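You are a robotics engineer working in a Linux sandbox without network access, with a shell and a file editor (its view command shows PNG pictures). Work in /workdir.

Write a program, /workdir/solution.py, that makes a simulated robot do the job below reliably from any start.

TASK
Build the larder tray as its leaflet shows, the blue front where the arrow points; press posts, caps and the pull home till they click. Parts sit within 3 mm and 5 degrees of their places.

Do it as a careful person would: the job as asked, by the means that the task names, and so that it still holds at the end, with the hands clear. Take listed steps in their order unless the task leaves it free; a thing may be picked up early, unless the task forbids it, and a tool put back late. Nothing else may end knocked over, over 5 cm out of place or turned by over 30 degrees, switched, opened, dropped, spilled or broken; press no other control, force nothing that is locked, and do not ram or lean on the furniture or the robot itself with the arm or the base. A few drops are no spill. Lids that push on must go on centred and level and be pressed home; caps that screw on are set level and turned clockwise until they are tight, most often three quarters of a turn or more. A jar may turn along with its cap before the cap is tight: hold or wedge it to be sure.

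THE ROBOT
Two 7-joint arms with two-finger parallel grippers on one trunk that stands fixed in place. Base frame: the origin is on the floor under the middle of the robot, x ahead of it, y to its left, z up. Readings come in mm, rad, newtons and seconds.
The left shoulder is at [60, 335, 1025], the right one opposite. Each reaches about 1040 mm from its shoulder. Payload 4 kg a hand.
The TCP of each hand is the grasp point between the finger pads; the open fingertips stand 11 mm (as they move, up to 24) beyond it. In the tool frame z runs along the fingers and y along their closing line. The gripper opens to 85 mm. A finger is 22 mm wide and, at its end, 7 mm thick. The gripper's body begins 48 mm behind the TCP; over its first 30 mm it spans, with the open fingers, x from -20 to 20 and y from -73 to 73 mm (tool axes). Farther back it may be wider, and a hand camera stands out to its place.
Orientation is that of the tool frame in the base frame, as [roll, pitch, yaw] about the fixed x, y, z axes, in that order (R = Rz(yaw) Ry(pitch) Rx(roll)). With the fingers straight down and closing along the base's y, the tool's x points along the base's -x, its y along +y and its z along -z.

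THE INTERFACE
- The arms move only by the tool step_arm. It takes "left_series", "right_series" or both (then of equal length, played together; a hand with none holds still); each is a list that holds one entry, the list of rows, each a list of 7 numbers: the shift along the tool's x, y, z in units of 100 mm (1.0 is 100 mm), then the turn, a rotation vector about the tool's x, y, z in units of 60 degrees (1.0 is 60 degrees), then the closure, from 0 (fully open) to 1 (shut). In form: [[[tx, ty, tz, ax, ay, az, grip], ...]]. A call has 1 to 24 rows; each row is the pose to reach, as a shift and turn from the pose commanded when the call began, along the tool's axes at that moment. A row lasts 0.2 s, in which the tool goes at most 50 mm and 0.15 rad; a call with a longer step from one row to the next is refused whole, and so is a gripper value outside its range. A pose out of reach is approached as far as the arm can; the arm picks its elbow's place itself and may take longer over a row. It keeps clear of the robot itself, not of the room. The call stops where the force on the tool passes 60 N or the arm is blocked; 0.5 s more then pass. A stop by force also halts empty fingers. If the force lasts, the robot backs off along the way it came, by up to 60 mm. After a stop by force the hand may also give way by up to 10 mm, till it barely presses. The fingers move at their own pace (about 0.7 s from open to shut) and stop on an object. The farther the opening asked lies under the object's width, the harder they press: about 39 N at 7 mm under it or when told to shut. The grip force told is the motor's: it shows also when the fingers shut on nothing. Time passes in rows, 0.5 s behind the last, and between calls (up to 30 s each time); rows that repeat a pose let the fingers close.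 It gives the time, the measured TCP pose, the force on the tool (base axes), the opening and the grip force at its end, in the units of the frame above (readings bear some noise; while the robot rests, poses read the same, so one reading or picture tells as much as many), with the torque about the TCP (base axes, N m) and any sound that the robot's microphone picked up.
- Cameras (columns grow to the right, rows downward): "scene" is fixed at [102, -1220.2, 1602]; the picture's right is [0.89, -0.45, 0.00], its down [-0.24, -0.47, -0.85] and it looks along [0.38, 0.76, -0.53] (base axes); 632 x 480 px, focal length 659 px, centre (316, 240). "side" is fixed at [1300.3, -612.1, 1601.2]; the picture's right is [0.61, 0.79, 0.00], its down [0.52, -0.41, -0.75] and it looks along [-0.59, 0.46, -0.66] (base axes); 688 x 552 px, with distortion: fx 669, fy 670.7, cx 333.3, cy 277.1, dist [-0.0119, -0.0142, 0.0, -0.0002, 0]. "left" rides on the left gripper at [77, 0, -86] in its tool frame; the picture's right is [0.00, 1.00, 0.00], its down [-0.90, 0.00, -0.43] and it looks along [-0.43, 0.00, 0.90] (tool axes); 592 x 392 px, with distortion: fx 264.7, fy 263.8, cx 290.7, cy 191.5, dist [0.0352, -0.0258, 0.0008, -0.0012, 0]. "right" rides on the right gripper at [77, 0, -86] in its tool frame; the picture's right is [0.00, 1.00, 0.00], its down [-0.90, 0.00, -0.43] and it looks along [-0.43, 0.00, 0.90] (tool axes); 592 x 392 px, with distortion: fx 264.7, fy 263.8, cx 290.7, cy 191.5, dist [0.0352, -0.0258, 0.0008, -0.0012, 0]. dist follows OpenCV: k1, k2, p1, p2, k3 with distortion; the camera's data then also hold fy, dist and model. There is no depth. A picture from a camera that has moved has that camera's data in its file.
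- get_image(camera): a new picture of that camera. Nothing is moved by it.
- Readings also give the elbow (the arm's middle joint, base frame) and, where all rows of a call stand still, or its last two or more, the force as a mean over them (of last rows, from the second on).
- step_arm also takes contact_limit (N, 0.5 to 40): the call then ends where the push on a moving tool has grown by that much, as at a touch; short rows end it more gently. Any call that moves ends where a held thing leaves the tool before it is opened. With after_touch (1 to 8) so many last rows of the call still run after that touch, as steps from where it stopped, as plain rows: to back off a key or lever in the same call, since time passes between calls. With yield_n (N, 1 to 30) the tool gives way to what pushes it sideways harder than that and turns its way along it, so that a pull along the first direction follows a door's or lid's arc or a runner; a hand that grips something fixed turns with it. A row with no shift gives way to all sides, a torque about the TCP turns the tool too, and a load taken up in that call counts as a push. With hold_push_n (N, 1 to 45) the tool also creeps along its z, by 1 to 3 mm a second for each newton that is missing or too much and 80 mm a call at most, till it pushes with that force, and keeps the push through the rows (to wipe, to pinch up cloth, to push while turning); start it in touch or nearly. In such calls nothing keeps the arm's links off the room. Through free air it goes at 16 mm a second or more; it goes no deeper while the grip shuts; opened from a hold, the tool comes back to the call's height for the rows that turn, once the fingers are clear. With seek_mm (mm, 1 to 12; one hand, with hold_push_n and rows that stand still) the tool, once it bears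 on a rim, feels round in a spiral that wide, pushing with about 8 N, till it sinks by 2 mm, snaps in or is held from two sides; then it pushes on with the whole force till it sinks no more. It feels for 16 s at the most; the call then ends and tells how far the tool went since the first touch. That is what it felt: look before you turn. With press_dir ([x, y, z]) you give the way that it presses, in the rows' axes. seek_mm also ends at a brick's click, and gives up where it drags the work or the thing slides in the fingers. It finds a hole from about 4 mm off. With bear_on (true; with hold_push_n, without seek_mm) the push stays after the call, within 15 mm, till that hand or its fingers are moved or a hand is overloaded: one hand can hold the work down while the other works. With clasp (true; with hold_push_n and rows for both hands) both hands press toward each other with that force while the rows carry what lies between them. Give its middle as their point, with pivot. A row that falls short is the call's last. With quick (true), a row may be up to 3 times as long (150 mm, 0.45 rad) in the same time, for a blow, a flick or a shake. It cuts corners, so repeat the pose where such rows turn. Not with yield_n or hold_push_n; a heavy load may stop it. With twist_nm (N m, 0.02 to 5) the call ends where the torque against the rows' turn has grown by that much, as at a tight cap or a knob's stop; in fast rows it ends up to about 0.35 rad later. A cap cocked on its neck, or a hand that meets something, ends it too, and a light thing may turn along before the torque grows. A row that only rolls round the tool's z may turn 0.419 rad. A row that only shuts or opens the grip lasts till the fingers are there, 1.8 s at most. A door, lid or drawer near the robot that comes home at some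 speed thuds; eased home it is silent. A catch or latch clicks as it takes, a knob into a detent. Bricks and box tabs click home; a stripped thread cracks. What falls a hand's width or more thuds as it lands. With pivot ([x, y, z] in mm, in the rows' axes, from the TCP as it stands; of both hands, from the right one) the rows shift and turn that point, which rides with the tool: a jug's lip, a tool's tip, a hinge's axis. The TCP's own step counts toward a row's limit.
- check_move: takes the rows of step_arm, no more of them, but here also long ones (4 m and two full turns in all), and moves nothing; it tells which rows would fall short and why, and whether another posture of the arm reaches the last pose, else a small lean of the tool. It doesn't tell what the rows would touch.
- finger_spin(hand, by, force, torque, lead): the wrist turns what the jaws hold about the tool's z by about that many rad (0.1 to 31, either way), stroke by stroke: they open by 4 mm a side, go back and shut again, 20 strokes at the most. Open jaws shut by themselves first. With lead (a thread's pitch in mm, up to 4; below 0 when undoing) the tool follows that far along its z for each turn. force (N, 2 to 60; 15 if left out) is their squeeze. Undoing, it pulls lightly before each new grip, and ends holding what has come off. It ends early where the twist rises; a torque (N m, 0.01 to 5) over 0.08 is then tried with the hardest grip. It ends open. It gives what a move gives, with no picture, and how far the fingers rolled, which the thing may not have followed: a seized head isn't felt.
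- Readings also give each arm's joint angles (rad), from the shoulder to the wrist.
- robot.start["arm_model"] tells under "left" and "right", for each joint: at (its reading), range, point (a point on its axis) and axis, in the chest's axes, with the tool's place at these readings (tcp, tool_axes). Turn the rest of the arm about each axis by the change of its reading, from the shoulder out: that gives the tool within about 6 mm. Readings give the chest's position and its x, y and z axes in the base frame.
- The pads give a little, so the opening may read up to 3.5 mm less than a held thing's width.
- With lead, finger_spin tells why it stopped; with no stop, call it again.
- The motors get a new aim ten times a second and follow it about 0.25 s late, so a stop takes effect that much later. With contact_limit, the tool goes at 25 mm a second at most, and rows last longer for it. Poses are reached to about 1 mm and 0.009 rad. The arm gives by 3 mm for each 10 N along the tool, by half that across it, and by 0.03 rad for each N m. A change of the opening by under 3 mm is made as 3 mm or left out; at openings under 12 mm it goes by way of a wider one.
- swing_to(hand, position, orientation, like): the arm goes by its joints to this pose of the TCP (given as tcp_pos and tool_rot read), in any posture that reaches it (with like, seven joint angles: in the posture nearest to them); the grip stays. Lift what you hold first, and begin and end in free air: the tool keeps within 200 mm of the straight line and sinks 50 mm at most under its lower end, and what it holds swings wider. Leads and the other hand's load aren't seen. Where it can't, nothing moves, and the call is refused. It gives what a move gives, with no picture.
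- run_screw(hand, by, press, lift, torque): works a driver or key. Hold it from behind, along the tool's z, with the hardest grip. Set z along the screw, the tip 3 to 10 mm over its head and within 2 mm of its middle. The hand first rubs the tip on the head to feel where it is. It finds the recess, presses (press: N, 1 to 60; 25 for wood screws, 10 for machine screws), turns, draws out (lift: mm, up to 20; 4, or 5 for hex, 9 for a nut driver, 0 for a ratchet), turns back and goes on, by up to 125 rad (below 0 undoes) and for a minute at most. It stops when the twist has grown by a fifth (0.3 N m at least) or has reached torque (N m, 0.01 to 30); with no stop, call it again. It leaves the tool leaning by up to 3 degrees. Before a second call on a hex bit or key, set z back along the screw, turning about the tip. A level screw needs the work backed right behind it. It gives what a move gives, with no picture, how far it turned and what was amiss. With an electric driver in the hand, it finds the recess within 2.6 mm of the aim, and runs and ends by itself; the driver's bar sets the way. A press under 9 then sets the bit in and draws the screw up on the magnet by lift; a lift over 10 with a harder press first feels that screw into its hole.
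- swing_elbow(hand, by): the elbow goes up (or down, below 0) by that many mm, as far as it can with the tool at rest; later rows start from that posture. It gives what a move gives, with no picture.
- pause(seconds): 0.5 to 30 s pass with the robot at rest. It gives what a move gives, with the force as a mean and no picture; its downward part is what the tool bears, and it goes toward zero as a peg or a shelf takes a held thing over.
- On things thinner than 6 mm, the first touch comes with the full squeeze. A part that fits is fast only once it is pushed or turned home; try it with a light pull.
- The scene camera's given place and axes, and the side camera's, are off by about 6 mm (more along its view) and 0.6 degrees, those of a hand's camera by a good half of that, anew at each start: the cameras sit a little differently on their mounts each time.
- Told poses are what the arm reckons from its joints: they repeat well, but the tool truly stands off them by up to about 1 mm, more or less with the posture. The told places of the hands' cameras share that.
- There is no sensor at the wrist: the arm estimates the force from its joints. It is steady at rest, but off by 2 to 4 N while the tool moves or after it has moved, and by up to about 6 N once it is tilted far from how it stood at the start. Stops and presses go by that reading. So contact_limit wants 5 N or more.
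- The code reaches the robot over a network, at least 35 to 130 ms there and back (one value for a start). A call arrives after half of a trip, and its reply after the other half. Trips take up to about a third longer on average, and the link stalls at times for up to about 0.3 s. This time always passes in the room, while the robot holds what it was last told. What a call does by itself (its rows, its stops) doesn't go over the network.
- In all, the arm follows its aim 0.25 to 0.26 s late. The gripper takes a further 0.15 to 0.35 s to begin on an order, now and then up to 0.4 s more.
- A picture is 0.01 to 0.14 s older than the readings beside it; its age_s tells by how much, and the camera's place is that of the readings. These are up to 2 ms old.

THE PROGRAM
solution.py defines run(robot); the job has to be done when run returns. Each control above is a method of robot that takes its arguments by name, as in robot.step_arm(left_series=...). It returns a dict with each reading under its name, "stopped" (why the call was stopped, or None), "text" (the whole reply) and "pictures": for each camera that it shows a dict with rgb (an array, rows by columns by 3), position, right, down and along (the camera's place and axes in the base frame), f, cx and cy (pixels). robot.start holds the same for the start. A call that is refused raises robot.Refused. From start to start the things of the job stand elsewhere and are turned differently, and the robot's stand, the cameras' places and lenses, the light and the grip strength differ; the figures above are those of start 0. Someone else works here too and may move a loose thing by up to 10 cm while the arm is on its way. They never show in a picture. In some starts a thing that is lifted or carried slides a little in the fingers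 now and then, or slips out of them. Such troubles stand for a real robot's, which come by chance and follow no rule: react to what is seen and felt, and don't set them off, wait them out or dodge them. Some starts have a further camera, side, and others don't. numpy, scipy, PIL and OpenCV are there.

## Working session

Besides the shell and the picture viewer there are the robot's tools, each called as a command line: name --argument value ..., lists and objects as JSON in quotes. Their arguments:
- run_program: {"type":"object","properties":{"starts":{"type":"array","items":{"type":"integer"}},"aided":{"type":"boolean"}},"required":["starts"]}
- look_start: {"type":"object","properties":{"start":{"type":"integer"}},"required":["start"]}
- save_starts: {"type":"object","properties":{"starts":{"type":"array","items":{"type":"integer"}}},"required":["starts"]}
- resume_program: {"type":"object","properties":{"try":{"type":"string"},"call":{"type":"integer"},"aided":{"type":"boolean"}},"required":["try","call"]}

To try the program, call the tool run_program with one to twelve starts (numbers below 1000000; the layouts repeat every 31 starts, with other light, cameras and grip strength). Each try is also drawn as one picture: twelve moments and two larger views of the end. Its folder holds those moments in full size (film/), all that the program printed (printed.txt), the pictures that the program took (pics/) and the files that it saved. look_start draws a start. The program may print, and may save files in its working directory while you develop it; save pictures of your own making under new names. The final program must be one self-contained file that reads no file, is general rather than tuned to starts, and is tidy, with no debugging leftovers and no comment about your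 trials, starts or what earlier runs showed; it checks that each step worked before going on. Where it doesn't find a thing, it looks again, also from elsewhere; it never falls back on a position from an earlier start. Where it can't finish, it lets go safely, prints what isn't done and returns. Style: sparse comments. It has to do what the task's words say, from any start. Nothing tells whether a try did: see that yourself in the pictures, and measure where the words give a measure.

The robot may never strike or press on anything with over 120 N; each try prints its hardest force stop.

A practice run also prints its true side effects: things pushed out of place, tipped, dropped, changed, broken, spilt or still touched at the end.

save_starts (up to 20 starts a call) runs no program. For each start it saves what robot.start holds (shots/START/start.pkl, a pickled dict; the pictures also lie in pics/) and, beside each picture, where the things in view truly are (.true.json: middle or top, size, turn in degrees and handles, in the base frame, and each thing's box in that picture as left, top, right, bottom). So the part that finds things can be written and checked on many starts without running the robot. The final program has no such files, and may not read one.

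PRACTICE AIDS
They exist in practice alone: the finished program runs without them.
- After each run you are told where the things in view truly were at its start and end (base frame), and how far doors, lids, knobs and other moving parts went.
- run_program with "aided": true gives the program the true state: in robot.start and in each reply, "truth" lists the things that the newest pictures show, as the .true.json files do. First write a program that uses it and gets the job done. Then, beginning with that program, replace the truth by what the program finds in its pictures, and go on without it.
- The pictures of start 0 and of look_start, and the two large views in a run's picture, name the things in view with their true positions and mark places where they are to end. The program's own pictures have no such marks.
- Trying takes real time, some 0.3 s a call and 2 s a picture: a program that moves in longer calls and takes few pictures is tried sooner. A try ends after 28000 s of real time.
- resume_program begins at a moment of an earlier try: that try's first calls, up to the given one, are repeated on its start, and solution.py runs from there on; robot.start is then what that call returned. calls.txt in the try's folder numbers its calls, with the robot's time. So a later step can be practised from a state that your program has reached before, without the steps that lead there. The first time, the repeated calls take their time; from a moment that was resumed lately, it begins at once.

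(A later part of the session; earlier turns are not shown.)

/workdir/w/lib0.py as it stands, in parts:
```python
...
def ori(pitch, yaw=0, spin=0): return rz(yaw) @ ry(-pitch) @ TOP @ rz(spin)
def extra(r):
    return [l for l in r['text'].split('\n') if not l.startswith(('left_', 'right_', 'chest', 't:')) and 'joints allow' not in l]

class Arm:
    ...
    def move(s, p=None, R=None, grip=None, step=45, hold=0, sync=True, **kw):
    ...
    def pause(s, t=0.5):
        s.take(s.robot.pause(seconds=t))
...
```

View /workdir/w/a.png

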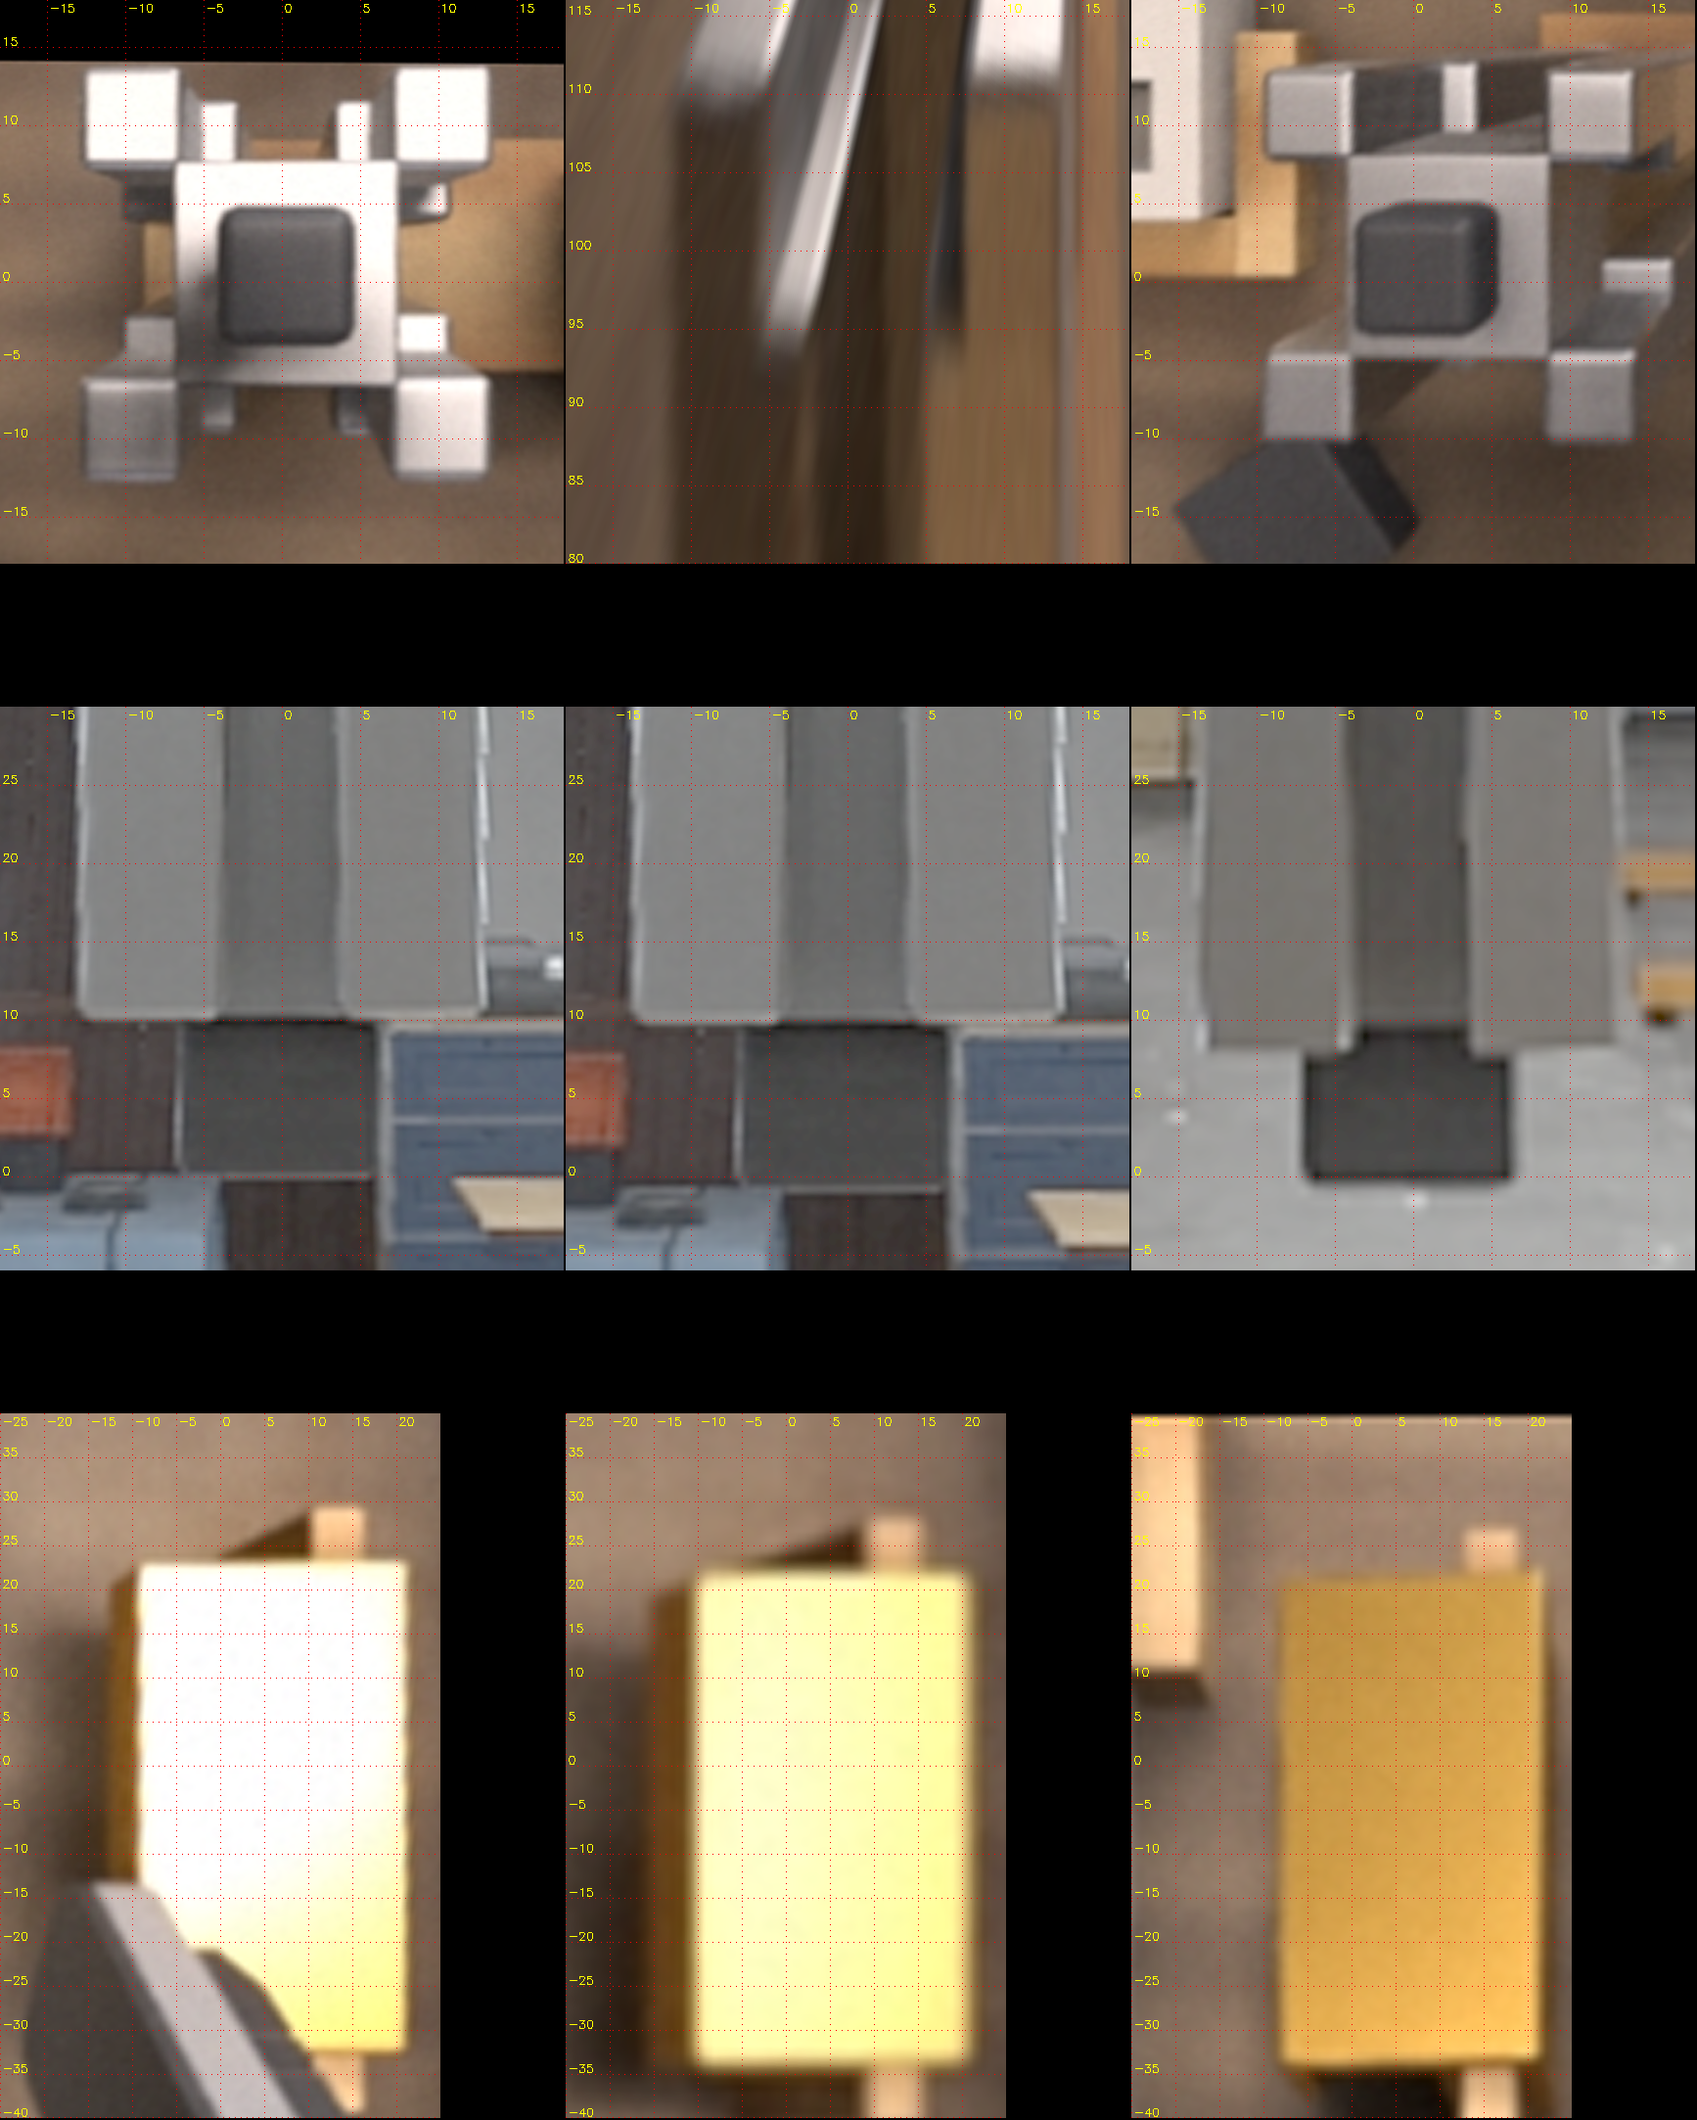

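```bash
cd /workdir
tail -3 runs/006_start0/calls.txt; cat > w/ex4.py <<'E'
def run(robot):
    print(robot.start.keys())
    R = Arm(robot, 'right'); R.cp = np.array([623, -185, 878.]); R.cR = ori(30)
    def lg(tag): print(f"{tag} t={R.r['t']} p={R.p} err={R.p - R.cp} rerr={np.degrees(Rot.from_matrix(R.R @ R.cR.T).as_rotvec())} f={R.f} tq={R.tq} w={R.w}", *extra(R.r))
    for i in range(3): R.pause(0.5); lg('pause')
    for d in [(0, .3, 0)] * 4 + [(0, -.3, 0)] * 3 + [(.3, 0, 0)] * 3 + [(-.3, 0, 0)] * 3:
        R.move(R.cp + d, hold=1); lg('step')
    for z in (875, 874, 873, 872, 870, 868, 866, 870, 874, 876):
        R.move([623, -185, z], hold=1); lg('down')
    R.move([623, -185, 868], contact_limit=6, sync=False); lg('cl')
    R.cp = R.p.copy(); R.pause(); lg('p')
    R.move(R.cp + (0, 0, 4), hold=2); lg('up')
    tgt = np.array([623.0, -180.2, 876])
    for i in range(3):
        R.move(R.cp + tgt - R.p, hold=1); lg('servo')
    for i in range(9):
        R.move(R.cp + (0, 0, -2), hold=1); lg('in')
    print([t for t in R.r['truth'] if t['name'] == 'corner post'][:1])
E
cat w/lib0.py w/ex4.py > solution.py
```

```text
91 151.5 s get_image
92 152.9 s step_arm
93 153.0 s get_image
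```

```bash
cd /workdir; ls; ls w runs; cat w/lib0.py; cat w/ex4.py
```

```text
pics
runs
shots
solution.py
start0
w
runs:
003_start4
004_start4
005_start5
006_start0

w:
a.png
b.png
cal1.py
cal2.py
cal_006_start0_l.pkl
cal_006_start0_r.pkl
ex1.py
ex2.py
ex3.py
ex4.py
geo.py
kin.py
lib0.py
m.png
meas.py
mont.py
show.py
vis0.py
import pickle, os, math, time
import numpy as np
from scipy.spatial.transform import Rotation as Rot
np.set_printoptions(precision=2, suppress=True, linewidth=200)

TOP = np.diag([1.0, -1.0, -1.0])
CAM_AT = np.array([77.0, 0.0, -86.0])
def rz(a): return Rot.from_euler('z', a, degrees=True).as_matrix()
def ry(a): return Rot.from_euler('y', a, degrees=True).as_matrix()
def rx(a): return Rot.from_euler('x', a, degrees=True).as_matrix()
def ori(pitch, yaw=0, spin=0): return rz(yaw) @ ry(-pitch) @ TOP @ rz(spin)
def extra(r):
    return [l for l in r['text'].split('\n') if not l.startswith(('left_', 'right_', 'chest', 't:')) and 'joints allow' not in l]

class Arm:
    def __init__(s, robot, name):
        s.robot, s.name, s.grip = robot, name, 0.0
        s.take(robot.start); s.sync(); s.n = 0
        if s.w < 80: s.grip = 1.0 if s.ff > 5 else 1 - s.w / 85
    def take(s, r):
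        s.r = r
        s.p = np.array(r[s.name + '_tcp_pos']); s.R = Rot.from_euler('xyz', r[s.name + '_tool_rot']).as_matrix()
        s.f = np.array(r[s.name + '_ft_force']); s.q = np.array(r[s.name + '_joint angles'])
        s.tq = np.array(r[s.name + '_ft_torque'])
        s.w = r[s.name + '_opening']; s.ff = r[s.name + '_finger_force']
    def log(s, tag=''):
        print(f"{tag} t={s.r['t']} p={s.p} err={s.p - s.cp} rerr={np.degrees(Rot.from_matrix(s.R @ s.cR.T).as_rotvec())} f={s.f} tq={s.tq} w={s.w} ff={s.ff}", s.r['stopped'] or '', *extra(s.r))
    def sync(s): s.cp, s.cR = s.p.copy(), s.R.copy()
    def home(s):
        sg = 1 if s.name == 'left' else -1
        r = s.robot.swing_to(hand=s.name, position=[520, sg * 335, 1020], orientation=[float(v) for v in Rot.from_matrix(ori(25)).as_euler('xyz')], like=[0, .12, 0, 1.92, 0, .66, 0])
        s.take(r); s.cp, s.cR = np.array([520., sg * 335, 1020]), ori(25); s.log('home'); print(s.q)
    def move(s, p=None, R=None, grip=None, step=45, hold=0, sync=True, **kw):
        p = s.cp if p is None else np.array(p, float); R = s.cR if R is None else R
        if grip is not None: s.grip = grip
        while True:
            d = s.cR.T @ (p - s.cp); w = Rot.from_matrix(s.cR.T @ R).as_rotvec()
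            n = max(1, math.ceil(max(np.linalg.norm(d) / step, np.linalg.norm(w) / 0.14)))
            m = min(n, 24 - hold)
            rows = [[*(d * i / n / 100), *(w * i / n / (math.pi / 3)), s.grip] for i in list(range(1, m + 1)) + [m] * hold]
            r = s.robot.step_arm(**{s.name + '_series': [[[float(v) for v in x] for x in rows]]}, **kw)
            s.take(r)
            s.cp = s.cp + s.cR @ (d * m / n); s.cR = s.cR @ Rot.from_rotvec(w * m / n).as_matrix()
            if r['stopped'] or 'out of reach' in r['text']:
                s.log('STOP')
                if sync: s.sync()
                return r
            if m == n: return r
    def width(s, w): return s.move(grip=float(np.clip(1 - w / 85, 0, 1)))
    def pause(s, t=0.5):
        s.take(s.robot.pause(seconds=t))
    def shot(s, tag):
        r = s.robot.get_image(camera=s.name)
        pic = r['pictures'][s.name]
        pickle.dump({'pic': pic, 'p': s.p, 'R': s.R, 'w': s.w, 'truth': r.get('truth')}, open(f'{tag}.pkl', 'wb'))
        s.log(tag)
        return r
    def view(s, tag, target, R, dist, ray=(-0.4306, 0, 0.9026)):
        along = R @ np.array(ray) / np.linalg.norm(ray)
        s.move(np.array(target) - along * dist - R @ CAM_AT, R, hold=2)
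        return s.shot(tag)
def run(robot):
    print(robot.start.keys())
    R = Arm(robot, 'right'); R.cp = np.array([623, -185, 878.]); R.cR = ori(30)
    def lg(tag): print(f"{tag} t={R.r['t']} p={R.p} err={R.p - R.cp} rerr={np.degrees(Rot.from_matrix(R.R @ R.cR.T).as_rotvec())} f={R.f} tq={R.tq} w={R.w}", *extra(R.r))
    for i in range(3): R.pause(0.5); lg('pause')
    for d in [(0, .3, 0)] * 4 + [(0, -.3, 0)] * 3 + [(.3, 0, 0)] * 3 + [(-.3, 0, 0)] * 3:
        R.move(R.cp + d, hold=1); lg('step')
    for z in (875, 874, 873, 872, 870, 868, 866, 870, 874, 876):
        R.move([623, -185, z], hold=1); lg('down')
    R.move([623, -185, 868], contact_limit=6, sync=False); lg('cl')
    R.cp = R.p.copy(); R.pause(); lg('p')
    R.move(R.cp + (0, 0, 4), hold=2); lg('up')
    tgt = np.array([623.0, -180.2, 876])
    for i in range(3):
        R.move(R.cp + tgt - R.p, hold=1); lg('servo')
    for i in range(9):
        R.move(R.cp + (0, 0, -2), hold=1); lg('in')
    print([t for t in R.r['truth'] if t['name'] == 'corner post'][:1])
```

```bash
cd /workdir; cat w/vis0.py; cat w/cal2.py; cat w/meas.py; cat w/kin.py; cat w/show.py; cat w/geo.py
```

```text
import pickle, numpy as np, cv2
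from scipy.spatial.transform import Rotation as Rot
from scipy.optimize import least_squares
from geo import save, tile, load, ortho
np.set_printoptions(precision=2,suppress=True,linewidth=200)
def T(R=np.eye(3),p=(0,0,0)):
    M=np.eye(4); M[:3,:3]=R; M[:3,3]=p; return M
def ex(v): return T(Rot.from_rotvec(v[3:6]).as_matrix(),v[:3])
def lg(M): return np.r_[M[:3,3],Rot.from_matrix(M[:3,:3]).as_rotvec()]
def ap(M,P): return P@M[:3,:3].T+M[:3,3]
inv=np.linalg.inv
class View:
    def __init__(s,f):
        d=load(f); s.d=d; p=s.pic=d['pic']; s.w=d.get('w',85.2)
        R=Rot.from_matrix(np.array([p['right'],p['down'],p['along']]).T).as_matrix()
        s.told=T(R,p['position']); s.tool=T(d['R'],d['p']); s.cam=s.told.copy()
        s.img=np.array(p['rgb']).astype(np.float32); s.k=np.zeros(4)
    def pix(s,C,k=None):
        p=s.pic; k=s.k if k is None else k
        x=C[...,0]/C[...,2]; y=C[...,1]/C[...,2]
        k1,k2,p1,p2,k3=p['dist']; r2=x*x+y*y; q=1+(k1+k[3])*r2+k2*r2*r2
        x,y=x*q+2*p1*x*y+p2*(r2+2*x*x), y*q+p1*(r2+2*y*y)+2*p2*x*y
        return np.stack([x*p['f']*(1+k[0])+p['cx']+k[1],y*p['fy']*(1+k[0])+p['cy']+k[2]],-1)
    def proj(s,P): return s.pix(ap(inv(s.cam),np.asarray(P,float)))
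    def cal(s):
        p=dict(s.pic); p['position']=s.cam[:3,3]; p['right'],p['down'],p['along']=s.cam[:3,:3].T; return p
def hidden(o,P,boxes):
    b=np.array(boxes,float).reshape(-1,3,2); d=P-o; d=np.where(np.abs(d)<1e-9,1e-9,d)
    t=(b[None]-o[None,None,:,None])/d[:,None,:,None]
    a=t.min(-1).max(-1); z=t.max(-1).min(-1)
    return ((a<z)&(z>0)&(a<1-0.3/np.linalg.norm(d,axis=1)[:,None])).any(1)
def tip(w): return np.sqrt(57.49**2-(w/2-5.7)**2)-33
def grip_boxes(w,m=2.5):
    t=tip(w); h=w/2; B=[(-38,38,-45,45,-200,-62)]
    for x,y0,y1,z0,z1 in [(11,h,h+9,t-38,t),(9,h,h+15,t-38,t-10),(15,h,h+36,t-60,t-36),(20,7,76,-90,t-56)][:3]+[(20,h/2,76,-90,t-52),(20,h,h+42,t-60,t-40)]:
        B+=[(-x-m,x+m,y0-m,y1+m,z0,z1+m),(-x-m,x+m,-y1-m,-y0+m,z0,z1+m)]
    return B
def search(v,uv,n,rng,pol=None):
    t=np.stack([-n[:,1],n[:,0]],1); s=np.arange(-rng-1,rng+1.01,0.25)
    g=uv[:,None,None]+s[None,:,None,None]*n[:,None,None]+np.array([-1,0,1.])[None,None,:,None]*t[:,None,None]
    g=g.astype(np.float32).reshape(len(uv),-1,2)
    pr=cv2.remap(v.img,g[...,0],g[...,1],cv2.INTER_CUBIC).reshape(len(uv),len(s),3,3).mean(2)
    dd=pr[:,4:]-pr[:,:-4]; d=np.linalg.norm(dd,axis=2)/1.73; s=s[2:-2]
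    if pol is not None: d=np.maximum(dd.mean(2)*pol,0)
    pk=(d[:,1:-1]>=d[:,:-2])&(d[:,1:-1]>d[:,2:])
    sc=np.where(pk,d[:,1:-1]*np.exp(-0.5*(s[1:-1]/(0.7*rng))**2),0); i=sc.argmax(1)+1; a=np.arange(len(uv))
    den=d[a,i-1]-2*d[a,i]+d[a,i+1]
    off=s[i]+0.125*(d[a,i-1]-d[a,i+1])/np.minimum(den,-1e-6)
    return off,np.where(sc.max(1)>0,d[a,i],0)
def base_segs(g):
    hx,hy,sx,sy,sk,gw,gl,cl,cy=g[:9]
    def rect(x0,x1,y0,y1): return [(x0,y0),(x0,y1),(x1,y1),(x1,y0)]
    L=[rect(-hx,hx,-hy,hy)[::-1]]+[rect(a*sx-sk,a*sx+sk,b*sy-sk,b*sy+sk) for a in(-1,1) for b in(-1,1)]
    half=[(-gw,-gl),(-gw,-cy-gw),(-cl,-cy-gw),(-cl,-cy+gw),(-gw,-cy+gw),(-gw,cy-gw),(-cl,cy-gw),(-cl,cy+gw),(-gw,cy+gw),(-gw,gl)]
    L.append(half+[(-x,-y) for x,y in half])
    ax,y0,y1,y2,w1,w2=g[9:15]
    L.append([(ax-w1,y0),(ax-w1,y1),(ax-w2,y1),(ax,y2),(ax+w2,y1),(ax+w1,y1),(ax+w1,y0)])
    S=np.array([(A[i-1],A[i]) for A in L for i in range(len(A))],float); return np.concatenate([S,np.zeros(S.shape[:2]+(1,))],2)
G0=np.array([105,165,90,150,7,3.4,146.5,86.5,50,-45,81,108,128.7,5,14.])
def samples(S,step=4,end=1.8):
    I=[];F=[]
    for i,(a,b) in enumerate(S):
        L=np.linalg.norm(b-a); n=max(1,int((L-2*end)/step)+1)
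        f=(L/2+(np.arange(n)-(n-1)/2)*step)/L; I+=[i]*n; F+=list(f)
    return np.array(I),np.array(F)
def pts(S,I,F): return S[I,0]+(S[I,1]-S[I,0])*F[:,None]
def measure(v,M,S,I,F,rng,boxes=None,pol=None):
    P=ap(M,pts(S,I,F)); D=(S[I,1]-S[I,0])@M[:3,:3].T; D/=np.linalg.norm(D,axis=1)[:,None]
    uv=v.proj(P); t=v.proj(P+D*.1)-uv; t/=np.linalg.norm(t,axis=1)[:,None]; n=np.stack([t[:,1],-t[:,0]],1)
    C=ap(inv(v.cam),P)
    ok=(uv[:,0]>5)&(uv[:,0]<586)&(uv[:,1]>5)&(uv[:,1]<386)&(C[:,2]>20)&(np.hypot(C[:,0],C[:,1])<1.45*C[:,2])
    tl=inv(v.tool); ok&=~hidden(ap(tl,v.cam[:3,3]),ap(tl,P),grip_boxes(v.w,4))
    if boxes is not None: ok&=~hidden(ap(inv(M),v.cam[:3,3]),pts(S,I,F),boxes)
    off,st=search(v,uv[ok],n[ok],rng,pol); k=st>4
    j=np.nonzero(ok)[0][k]
    return j,uv[j]+n[j]*off[k,None],n[j],st[k]
def fit_cam(v,M,S,I,F,rngs=(8,5,3,2,1.5)):
    for rng in rngs:
        j,q,n,st=measure(v,M,S,I,F,rng,pol=1); P=ap(M,pts(S,I[j],F[j]))
        r=least_squares(lambda x:((v.pix(ap(inv(v.cam@ex(x)),P))-q)*n).sum(1),np.zeros(6),loss='cauchy',f_scale=rng/6,x_scale=[1,1,1,.005,.005,.005])
        v.cam=v.cam@ex(r.x)
    return j,q,n,r.fun
def draw(v,P,col=(255,0,0),s=3,im=None):
    if im is None: im=cv2.resize(np.array(v.pic['rgb']),None,fx=s,fy=s,interpolation=cv2.INTER_CUBIC)
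    for u in P: cv2.circle(im,(int(round((u[0]+.5)*s-.5)),int(round((u[1]+.5)*s-.5))),1,col,-1)
    return im
from vis0 import *
import sys
run=sys.argv[1]; yc=float(sys.argv[2])
G0[4]=7.15;G0[5]=3.45;G0[11]=107.8;G0[12]=128.8;G0[13]=5.3;G0[14]=14.1
M=T(p=(715,yc-3,770)); S=base_segs(G0); I,F=samples(S)
U=np.array([1,1,1,.005,.005,.005])
def gn(res,x,nrob,sig=.25,it=8):
    for _ in range(it):
        r=res(x); J=np.stack([(res(x+np.eye(len(x))[i]*1e-3)-r)/1e-3 for i in range(len(x))],1)
        w=np.ones(len(r))
        if _>1: w[:nrob]=1/(1+(r[:nrob]/sig)**2)
        H=J.T@(J*w[:,None]); x=x-np.linalg.solve(H+1e-6*np.eye(len(x)),J.T@(w*r))
    return x,H
a=np.arctan2(.4306,.9026)
MOUNT=T(np.array([[0,1,0],[-np.cos(a),0,-np.sin(a)],[-np.sin(a),0,np.cos(a)]]).T,(77,0,-86))
for h in 'lr':
    names='c0 s0 s1 s2 s3 s4 c1 c2 c3 c4 c5'.split()
    V=[View(f'../runs/{run}/{h}{t}.pkl') for t in names]
    obs=[fit_cam(v,M,S,I,F,(10,8,6,5,3,2,1.5)) for v in V]
    def solve(sel,mode):
        nr=sum(len(obs[i][0]) for i in sel)
        def res(x):
            E=ex(x[:6]*U); B=M@ex(x[6:12]*U); k=x[12:16]*[.01,1,1,.01]; out=[];pr=[(x[12:16]-[0,-.4,-.4,0])*[.5,.5,.5,.5],x[:12]*.05]
            for a,i in enumerate(sel):
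                v=V[i]; j,q,n,_=obs[i]; d=x[16+6*a:22+6*a]
                tl=v.told@inv(MOUNT)
                if mode: tl[:3,3]=v.tool[:3,3]
                c=tl@ex(d*U)@MOUNT@E
                out.append(((v.pix(ap(inv(c)@B,pts(S,I[j],F[j])),k)-q)*n).sum(1)); pr.append(d*.3/np.array([.4,.4,.4,.2,.2,.2]))
            return np.concatenate(out+pr)
        return gn(res,np.zeros(16+6*len(sel)),nr)[0]
    for mode in (0,1):
      for sel in (range(11),[1,2,3,4,5]):
        x=solve(sel,mode)
        print(h,mode,'E',x[:3],np.degrees(x[3:6]*.005),'B',ap(M@ex(x[6:12]*U),np.zeros(3)),np.degrees(x[9:12]*.005),'k',x[12:16],'rms',x[16:].reshape(-1,6).std(0))
        if len(sel)>5 and mode==0:
          for i,v in enumerate(V): d=x[16+6*i:22+6*i]; print('  ',names[i],v.tool[:3,:3]@d[:3],v.tool[:3,:3]@np.degrees(d[3:]*.005), (v.told@inv(MOUNT))[:3,3]-v.tool[:3,3])
          pickle.dump(x[:16],open(f'cal_{run}_{h}.pkl','wb'))
from vis0 import *
U=np.array([1,1,1,.005,.005,.005])
def cv(run,name,h):
    x=pickle.load(open(f'cal_{run}_{h}.pkl','rb')); v=View(f'../runs/{run}/{name}.pkl'); v.cam=v.told@ex(x[:6]*U); v.k=x[12:16]*[.01,1,1,.01]
    p=v.cal(); p['f']*=1+v.k[0]; p['fy']*=1+v.k[0]; p['cx']+=v.k[1]; p['cy']+=v.k[2]; v.p=p
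    return v
X,Y,Z=np.eye(3)
import pickle, numpy as np
from scipy.spatial.transform import Rotation as Rot
def fk(m,q,chest=(0,0,1025)):
    R=np.eye(3); t=np.zeros(3); pts=[];axs=[]
    for a,p,q0,qi in zip(m['axis'],m['point'],m['at'],q):
        a=np.array(a)/np.linalg.norm(a); p=np.array(p)
        pts.append(R@p+t+chest); axs.append(R@a)
        r=Rot.from_rotvec(a*(qi-q0)).as_matrix()
        t=R@(p-r@p)+t; R=R@r
    return R@np.array(m['tcp'])+t+chest, R@np.array(m['tool_axes']).T, np.array(pts), np.array(axs)
def ik(m,p,R,q0):
    q=np.array(q0,float); lo,hi=np.array(m['range']).T
    for it in range(200):
        P,RR,pts,axs=fk(m,q)
        e=np.r_[(p-P)/300,Rot.from_matrix(R@RR.T).as_rotvec()]
        J=np.vstack([np.cross(axs,P-pts).T/300,axs.T])
        Jp=J.T@np.linalg.inv(J@J.T+1e-3*np.eye(6))
        dq=Jp@e+0.1*(np.eye(7)-np.linalg.pinv(J)@J)@(np.array([0,0,-q[2],0,0,0,0]))
        dq*=min(1,0.3/np.abs(dq).max()); q=np.clip(q+dq,lo,hi)
    return q,np.linalg.norm(p-P)
if __name__=='__main__':
    np.set_printoptions(precision=3,suppress=True,linewidth=160)
    for s in (0,4,9):
        S=pickle.load(open(f'/workdir/shots/{s}/start.pkl','rb'))
        for h in ('left','right'):
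            m=S['arm_model'][h]
            P,R,pts,axs=fk(m,np.zeros(7)); print(s,h,P,R.round(3).tolist()); print(np.hstack([pts,axs])) if s==0 else 0
    def rz(a): return Rot.from_euler('z', a, degrees=True).as_matrix()
    def ry(a): return Rot.from_euler('y', a, degrees=True).as_matrix()
    DOWN = np.diag([-1.0, 1.0, -1.0])
    for h,sg in(('left',1),('right',-1)):
        m=S['arm_model'][h]
        print(h,ik(m,np.array([520,sg*335,1020.]),ry(-25)@rz(180)@DOWN,[0,.5,0,1.4,0,1.2,0]))
import sys,pickle,numpy as np,cv2
from PIL import Image
d=sys.argv[1]; sc=float(sys.argv[2]); ims=[]
for t in sys.argv[3:]:
    a=np.array(pickle.load(open(f'{d}/{t}.pkl','rb'))['pic']['rgb'])
    a=cv2.resize(a,None,fx=sc,fy=sc,interpolation=cv2.INTER_CUBIC); cv2.putText(a,t,(5,25),0,0.8,(255,255,0),2); ims.append(a)
n=max(1,int(1900//ims[0].shape[1]))
n=min(n,len(ims))
while len(ims)%n: ims.append(ims[0]*0)
Image.fromarray(np.vstack([np.hstack(ims[i:i+n]) for i in range(0,len(ims),n)])).save('/workdir/w/m.png')
import pickle,numpy as np,cv2
from PIL import Image
def load(f): return pickle.load(open(f,'rb'))
def proj(pic,P):
    P=np.asarray(P,float); d=P-np.array(pic['position'])
    x=d@np.array(pic['right']); y=d@np.array(pic['down']); z=d@np.array(pic['along'])
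    x=x/z; y=y/z
    if 'dist' in pic:
        k1,k2,p1,p2,k3=pic['dist']; r2=x*x+y*y; k=1+k1*r2+k2*r2*r2+k3*r2**3
        x,y=x*k+2*p1*x*y+p2*(r2+2*x*x), y*k+p1*(r2+2*y*y)+2*p2*x*y
    return np.stack([x*pic['f']+pic['cx'],y*pic.get('fy',pic['f'])+pic['cy']],-1)
def ortho(pic,o,a,b,ra,rb,s,grid=10,gain=1.0):
    # plane o + a*u + b*v ; image x along u, image y along -v
    u=np.arange(ra[0],ra[1],1/s); v=np.arange(rb[1],rb[0],-1/s)
    P=np.array(o,float)+u[None,:,None]*np.array(a)+v[:,None,None]*np.array(b)
    uv=proj(pic,P).astype(np.float32)
    im=cv2.remap(np.array(pic['rgb']),uv[...,0],uv[...,1],cv2.INTER_CUBIC)
    im=np.clip(255*(im/255.)**(1/gain),0,255).astype(np.uint8)
    if grid:
        for g in np.arange(np.ceil(ra[0]/grid)*grid,ra[1],grid):
            x=int(round((g-ra[0])*s)); 
            im[::6,min(x,im.shape[1]-1)]=(255,0,0); cv2.putText(im,'%g'%g,(x+2,12),0,0.4,(255,255,0),1)
        for g in np.arange(np.ceil(rb[0]/grid)*grid,rb[1],grid):
            y=int(round((rb[1]-g)*s)); im[min(y,im.shape[0]-1),::6]=(255,0,0); cv2.putText(im,'%g'%g,(2,y-2),0,0.4,(255,255,0),1)
    return im
def save(im,f='/workdir/w/a.png'): Image.fromarray(im).save(f)
def tile(ims,n):
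    h=max(i.shape[0] for i in ims); w=max(i.shape[1] for i in ims)
    ims=[np.pad(i,((0,h-i.shape[0]+2),(0,w-i.shape[1]+2),(0,0))) for i in ims]
    while len(ims)%n: ims.append(ims[0]*0)
    return np.vstack([np.hstack(ims[i:i+n]) for i in range(0,len(ims),n)])
```

resume_program --try "006_start0" --call 93 --aided true

```text
start 0: the program ran to its end; ended at 196 s after 41 calls; force stops 0; side effects: wp post0 is still touched; picture: runs/007_start0/film.png
truly, at the start (base frame, mm): side pane middle [695.0, 390.0, 785.0], turned 0.0 degrees; gallery rail middle [695.0, 235.0, 770.0], turned 0.0 degrees; side pane middle [695.0, 340.0, 785.0], turned 0.0 degrees; gallery rail middle [695.0, 187.0, 770.0], turned 0.0 degrees; front panel middle [763.0, -448.0, 803.0], turned -90.0 degrees; back panel middle [763.0, -396.0, 803.0], turned -90.0 degrees; long divider middle [695.0, 288.0, 781.0], turned 0.0 degrees; cross divider middle [763.0, -344.0, 781.0], turned -90.0 degrees; cross divider middle [763.0, -292.0, 781.0], turned -90.0 degrees; corner post middle [625.0, -271.0, 811.0], turned -90.0 degrees; post cap middle [550.0, -314.0, 758.0], turned -34.0 degrees; corner post middle [625.0, -327.0, 811.0], turned -90.0 degrees; post cap middle [558.0, -206.0, 758.0], turned 123.0 degrees; corner post middle [625.0, -383.0, 811.0], turned -90.0 degrees; post cap middle [560.0, -386.0, 758.0], turned -90.0 degrees; corner post middle [625.0, -439.0, 811.0], turned -90.0 degrees
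truly, at the end (base frame, mm): side pane middle [695.0, 390.0, 785.0], turned 0.0 degrees; gallery rail middle [695.0, 235.0, 770.0], turned 0.0 degrees; side pane middle [695.0, 340.0, 785.0], turned 0.0 degrees; gallery rail middle [695.0, 187.0, 770.0], turned 0.0 degrees; front panel middle [763.0, -448.0, 803.0], turned -90.0 degrees; back panel middle [763.0, -396.0, 803.0], turned -90.0 degrees; long divider middle [695.0, 288.0, 781.0], turned 0.0 degrees; cross divider middle [763.0, -344.0, 781.0], turned -90.0 degrees; cross divider middle [763.0, -292.0, 781.0], turned -90.0 degrees; corner post middle [625.0, -181.0, 819.0], turned -90.0 degrees; post cap middle [550.0, -314.0, 758.0], turned -34.0 degrees; corner post middle [625.0, -327.0, 811.0], turned -90.0 degrees; post cap middle [558.0, -206.0, 758.0], turned 123.0 degrees; corner post middle [625.0, -383.0, 811.0], turned -90.0 degrees; post cap middle [560.0, -386.0, 758.0], turned -90.0 degrees; corner post middle [625.0, -439.0, 811.0], turned -90.0 degrees
own t=178.2 p=[ 623.5 -185.1  870.2] err=[ 0.5 -0.1  0.2] rerr=[ 0.03  0.03 -0.1 ] f=[-0.2 -2.6 -0.9] tq=[ 0.21 -0.07 -0.05] w=25.9
down t=179.2 p=[ 623.4 -185.3  874.1] err=[ 0.4 -0.3  0.1] rerr=[ 0.03  0.03 -0.1 ] f=[ 0.  -0.9 -1.5] tq=[ 0.14 -0.16  0.04] w=25.9
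down t=180.3 p=[ 623.4 -185.1  876. ] err=[ 0.4 -0.1  0. ] rerr=[ 0.03  0.03 -0.1 ] f=[-0.3 -0.5 -1.5] tq=[-0.06 -0.13 -0.25] w=25.9
cl t=181.2 p=[ 623.2 -184.9  867.8] err=[ 0.2  0.1 -0.2] rerr=[-0.08  0.03 -0.16] f=[ 0.4 -0.8 -1.1] tq=[-0.03  0.02  0.18] w=25.9
p t=182.3 p=[ 623.5 -185.1  868. ] err=[ 0.3 -0.2  0.2] rerr=[ 0.03  0.09 -0.1 ] f=[ 0.6 -0.7 -1.1] tq=[-0.08  0.08  0.05] w=25.9
up t=183.6 p=[ 623.5 -185.1  871.6] err=[ 0.3 -0.2 -0.2] rerr=[ 0.03  0.09 -0.1 ] f=[-0.5 -1.7 -1.8] tq=[ 0.   -0.28  0.02] w=25.9
servo t=184.6 p=[ 623.  -180.1  876.5] err=[ 0.3 -0.1  0.3] rerr=[-0.08  0.09 -0.16] f=[ 0.6 -4.4 -2.3] tq=[ 0.49 -0.11  0.2 ] w=25.9
servo t=185.7 p=[ 623.  -180.2  876.6] err=[ 0.3 -0.1  0.9] rerr=[ 0.03  0.03 -0.1 ] f=[ 0.7 -4.4 -2.3] tq=[ 0.48 -0.11  0.19] w=25.9
servo t=186.7 p=[ 622.6 -179.9  875.2] err=[-0.1  0.2  0.1] rerr=[-0.08  0.09 -0.16] f=[-0.9 -3.8 -2.8] tq=[ 0.39 -0.31  0.14] w=25.9
in t=187.7 p=[ 622.9 -180.1  873.2] err=[0.2 0.  0.1] rerr=[ 0.03  0.09 -0.1 ] f=[ 1.9 -2.3 -2.3] tq=[0.14 0.12 0.21] w=25.9
in t=188.7 p=[ 623.  -180.2  871.9] err=[ 0.3 -0.1  0.8] rerr=[ 0.03  0.09 -0.1 ] f=[ 1.8 -3.  -0.5] tq=[0.17 0.09 0.27] w=25.9
in t=189.8 p=[ 623.  -180.4  869.3] err=[ 0.3 -0.3  0.2] rerr=[ 0.03  0.09 -0.1 ] f=[-0.9 -1.4 -0.6] tq=[ 0.15 -0.18  0.23] w=25.9
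in t=190.8 p=[ 622.8 -180.3  867.9] err=[ 0.1 -0.2  0.8] rerr=[-0.08  0.09 -0.16] f=[-0.3 -1.6 -1.7] tq=[ 0.11 -0.1   0.12] w=25.9
in t=191.8 p=[ 622.8 -180.6  865.4] err=[ 0.1 -0.5  0.3] rerr=[-0.08  0.09 -0.16] f=[ 0.1 -2.5 -1.7] tq=[ 0.16 -0.03  0.21] w=25.9
in t=192.9 p=[ 622.7 -180.2  863.3] err=[ 0.  -0.1  0.2] rerr=[ 0.03  0.09 -0.1 ] f=[-0.7 -1.3 -0.5] tq=[ 0.01 -0.11  0.05] w=25.9
in t=193.9 p=[ 622.7 -180.4  862. ] err=[ 0.  -0.3  0.9] rerr=[ 0.02 -0.02 -0.1 ] f=[ 0.9 -1.6 -1.7] tq=[0.05 0.06 0.05] w=25.9
in t=194.9 p=[ 623.1 -180.4  859.8] err=[ 0.4 -0.3  0.7] rerr=[ 0.02 -0.02 -0.1 ] f=[ 1.5 -2.3 -1.8] tq=[0.11 0.01 0.26] w=25.9
in t=196.0 p=[ 623.  -180.2  857.7] err=[ 0.3 -0.1  0.6] rerr=[-0.08  0.09 -0.16] f=[-0.5 -2.9 -2.3] tq=[ 0.2  -0.17  0.31] w=25.9
[{'name': 'corner post', 'centre': [625.0, -181.0, 819.0], 'size': [26.0, 26.0, 113.0], 'yaw': -90.0, 'tilt': 0, 'foot_top_z': [763.0, 876.0]}]
```

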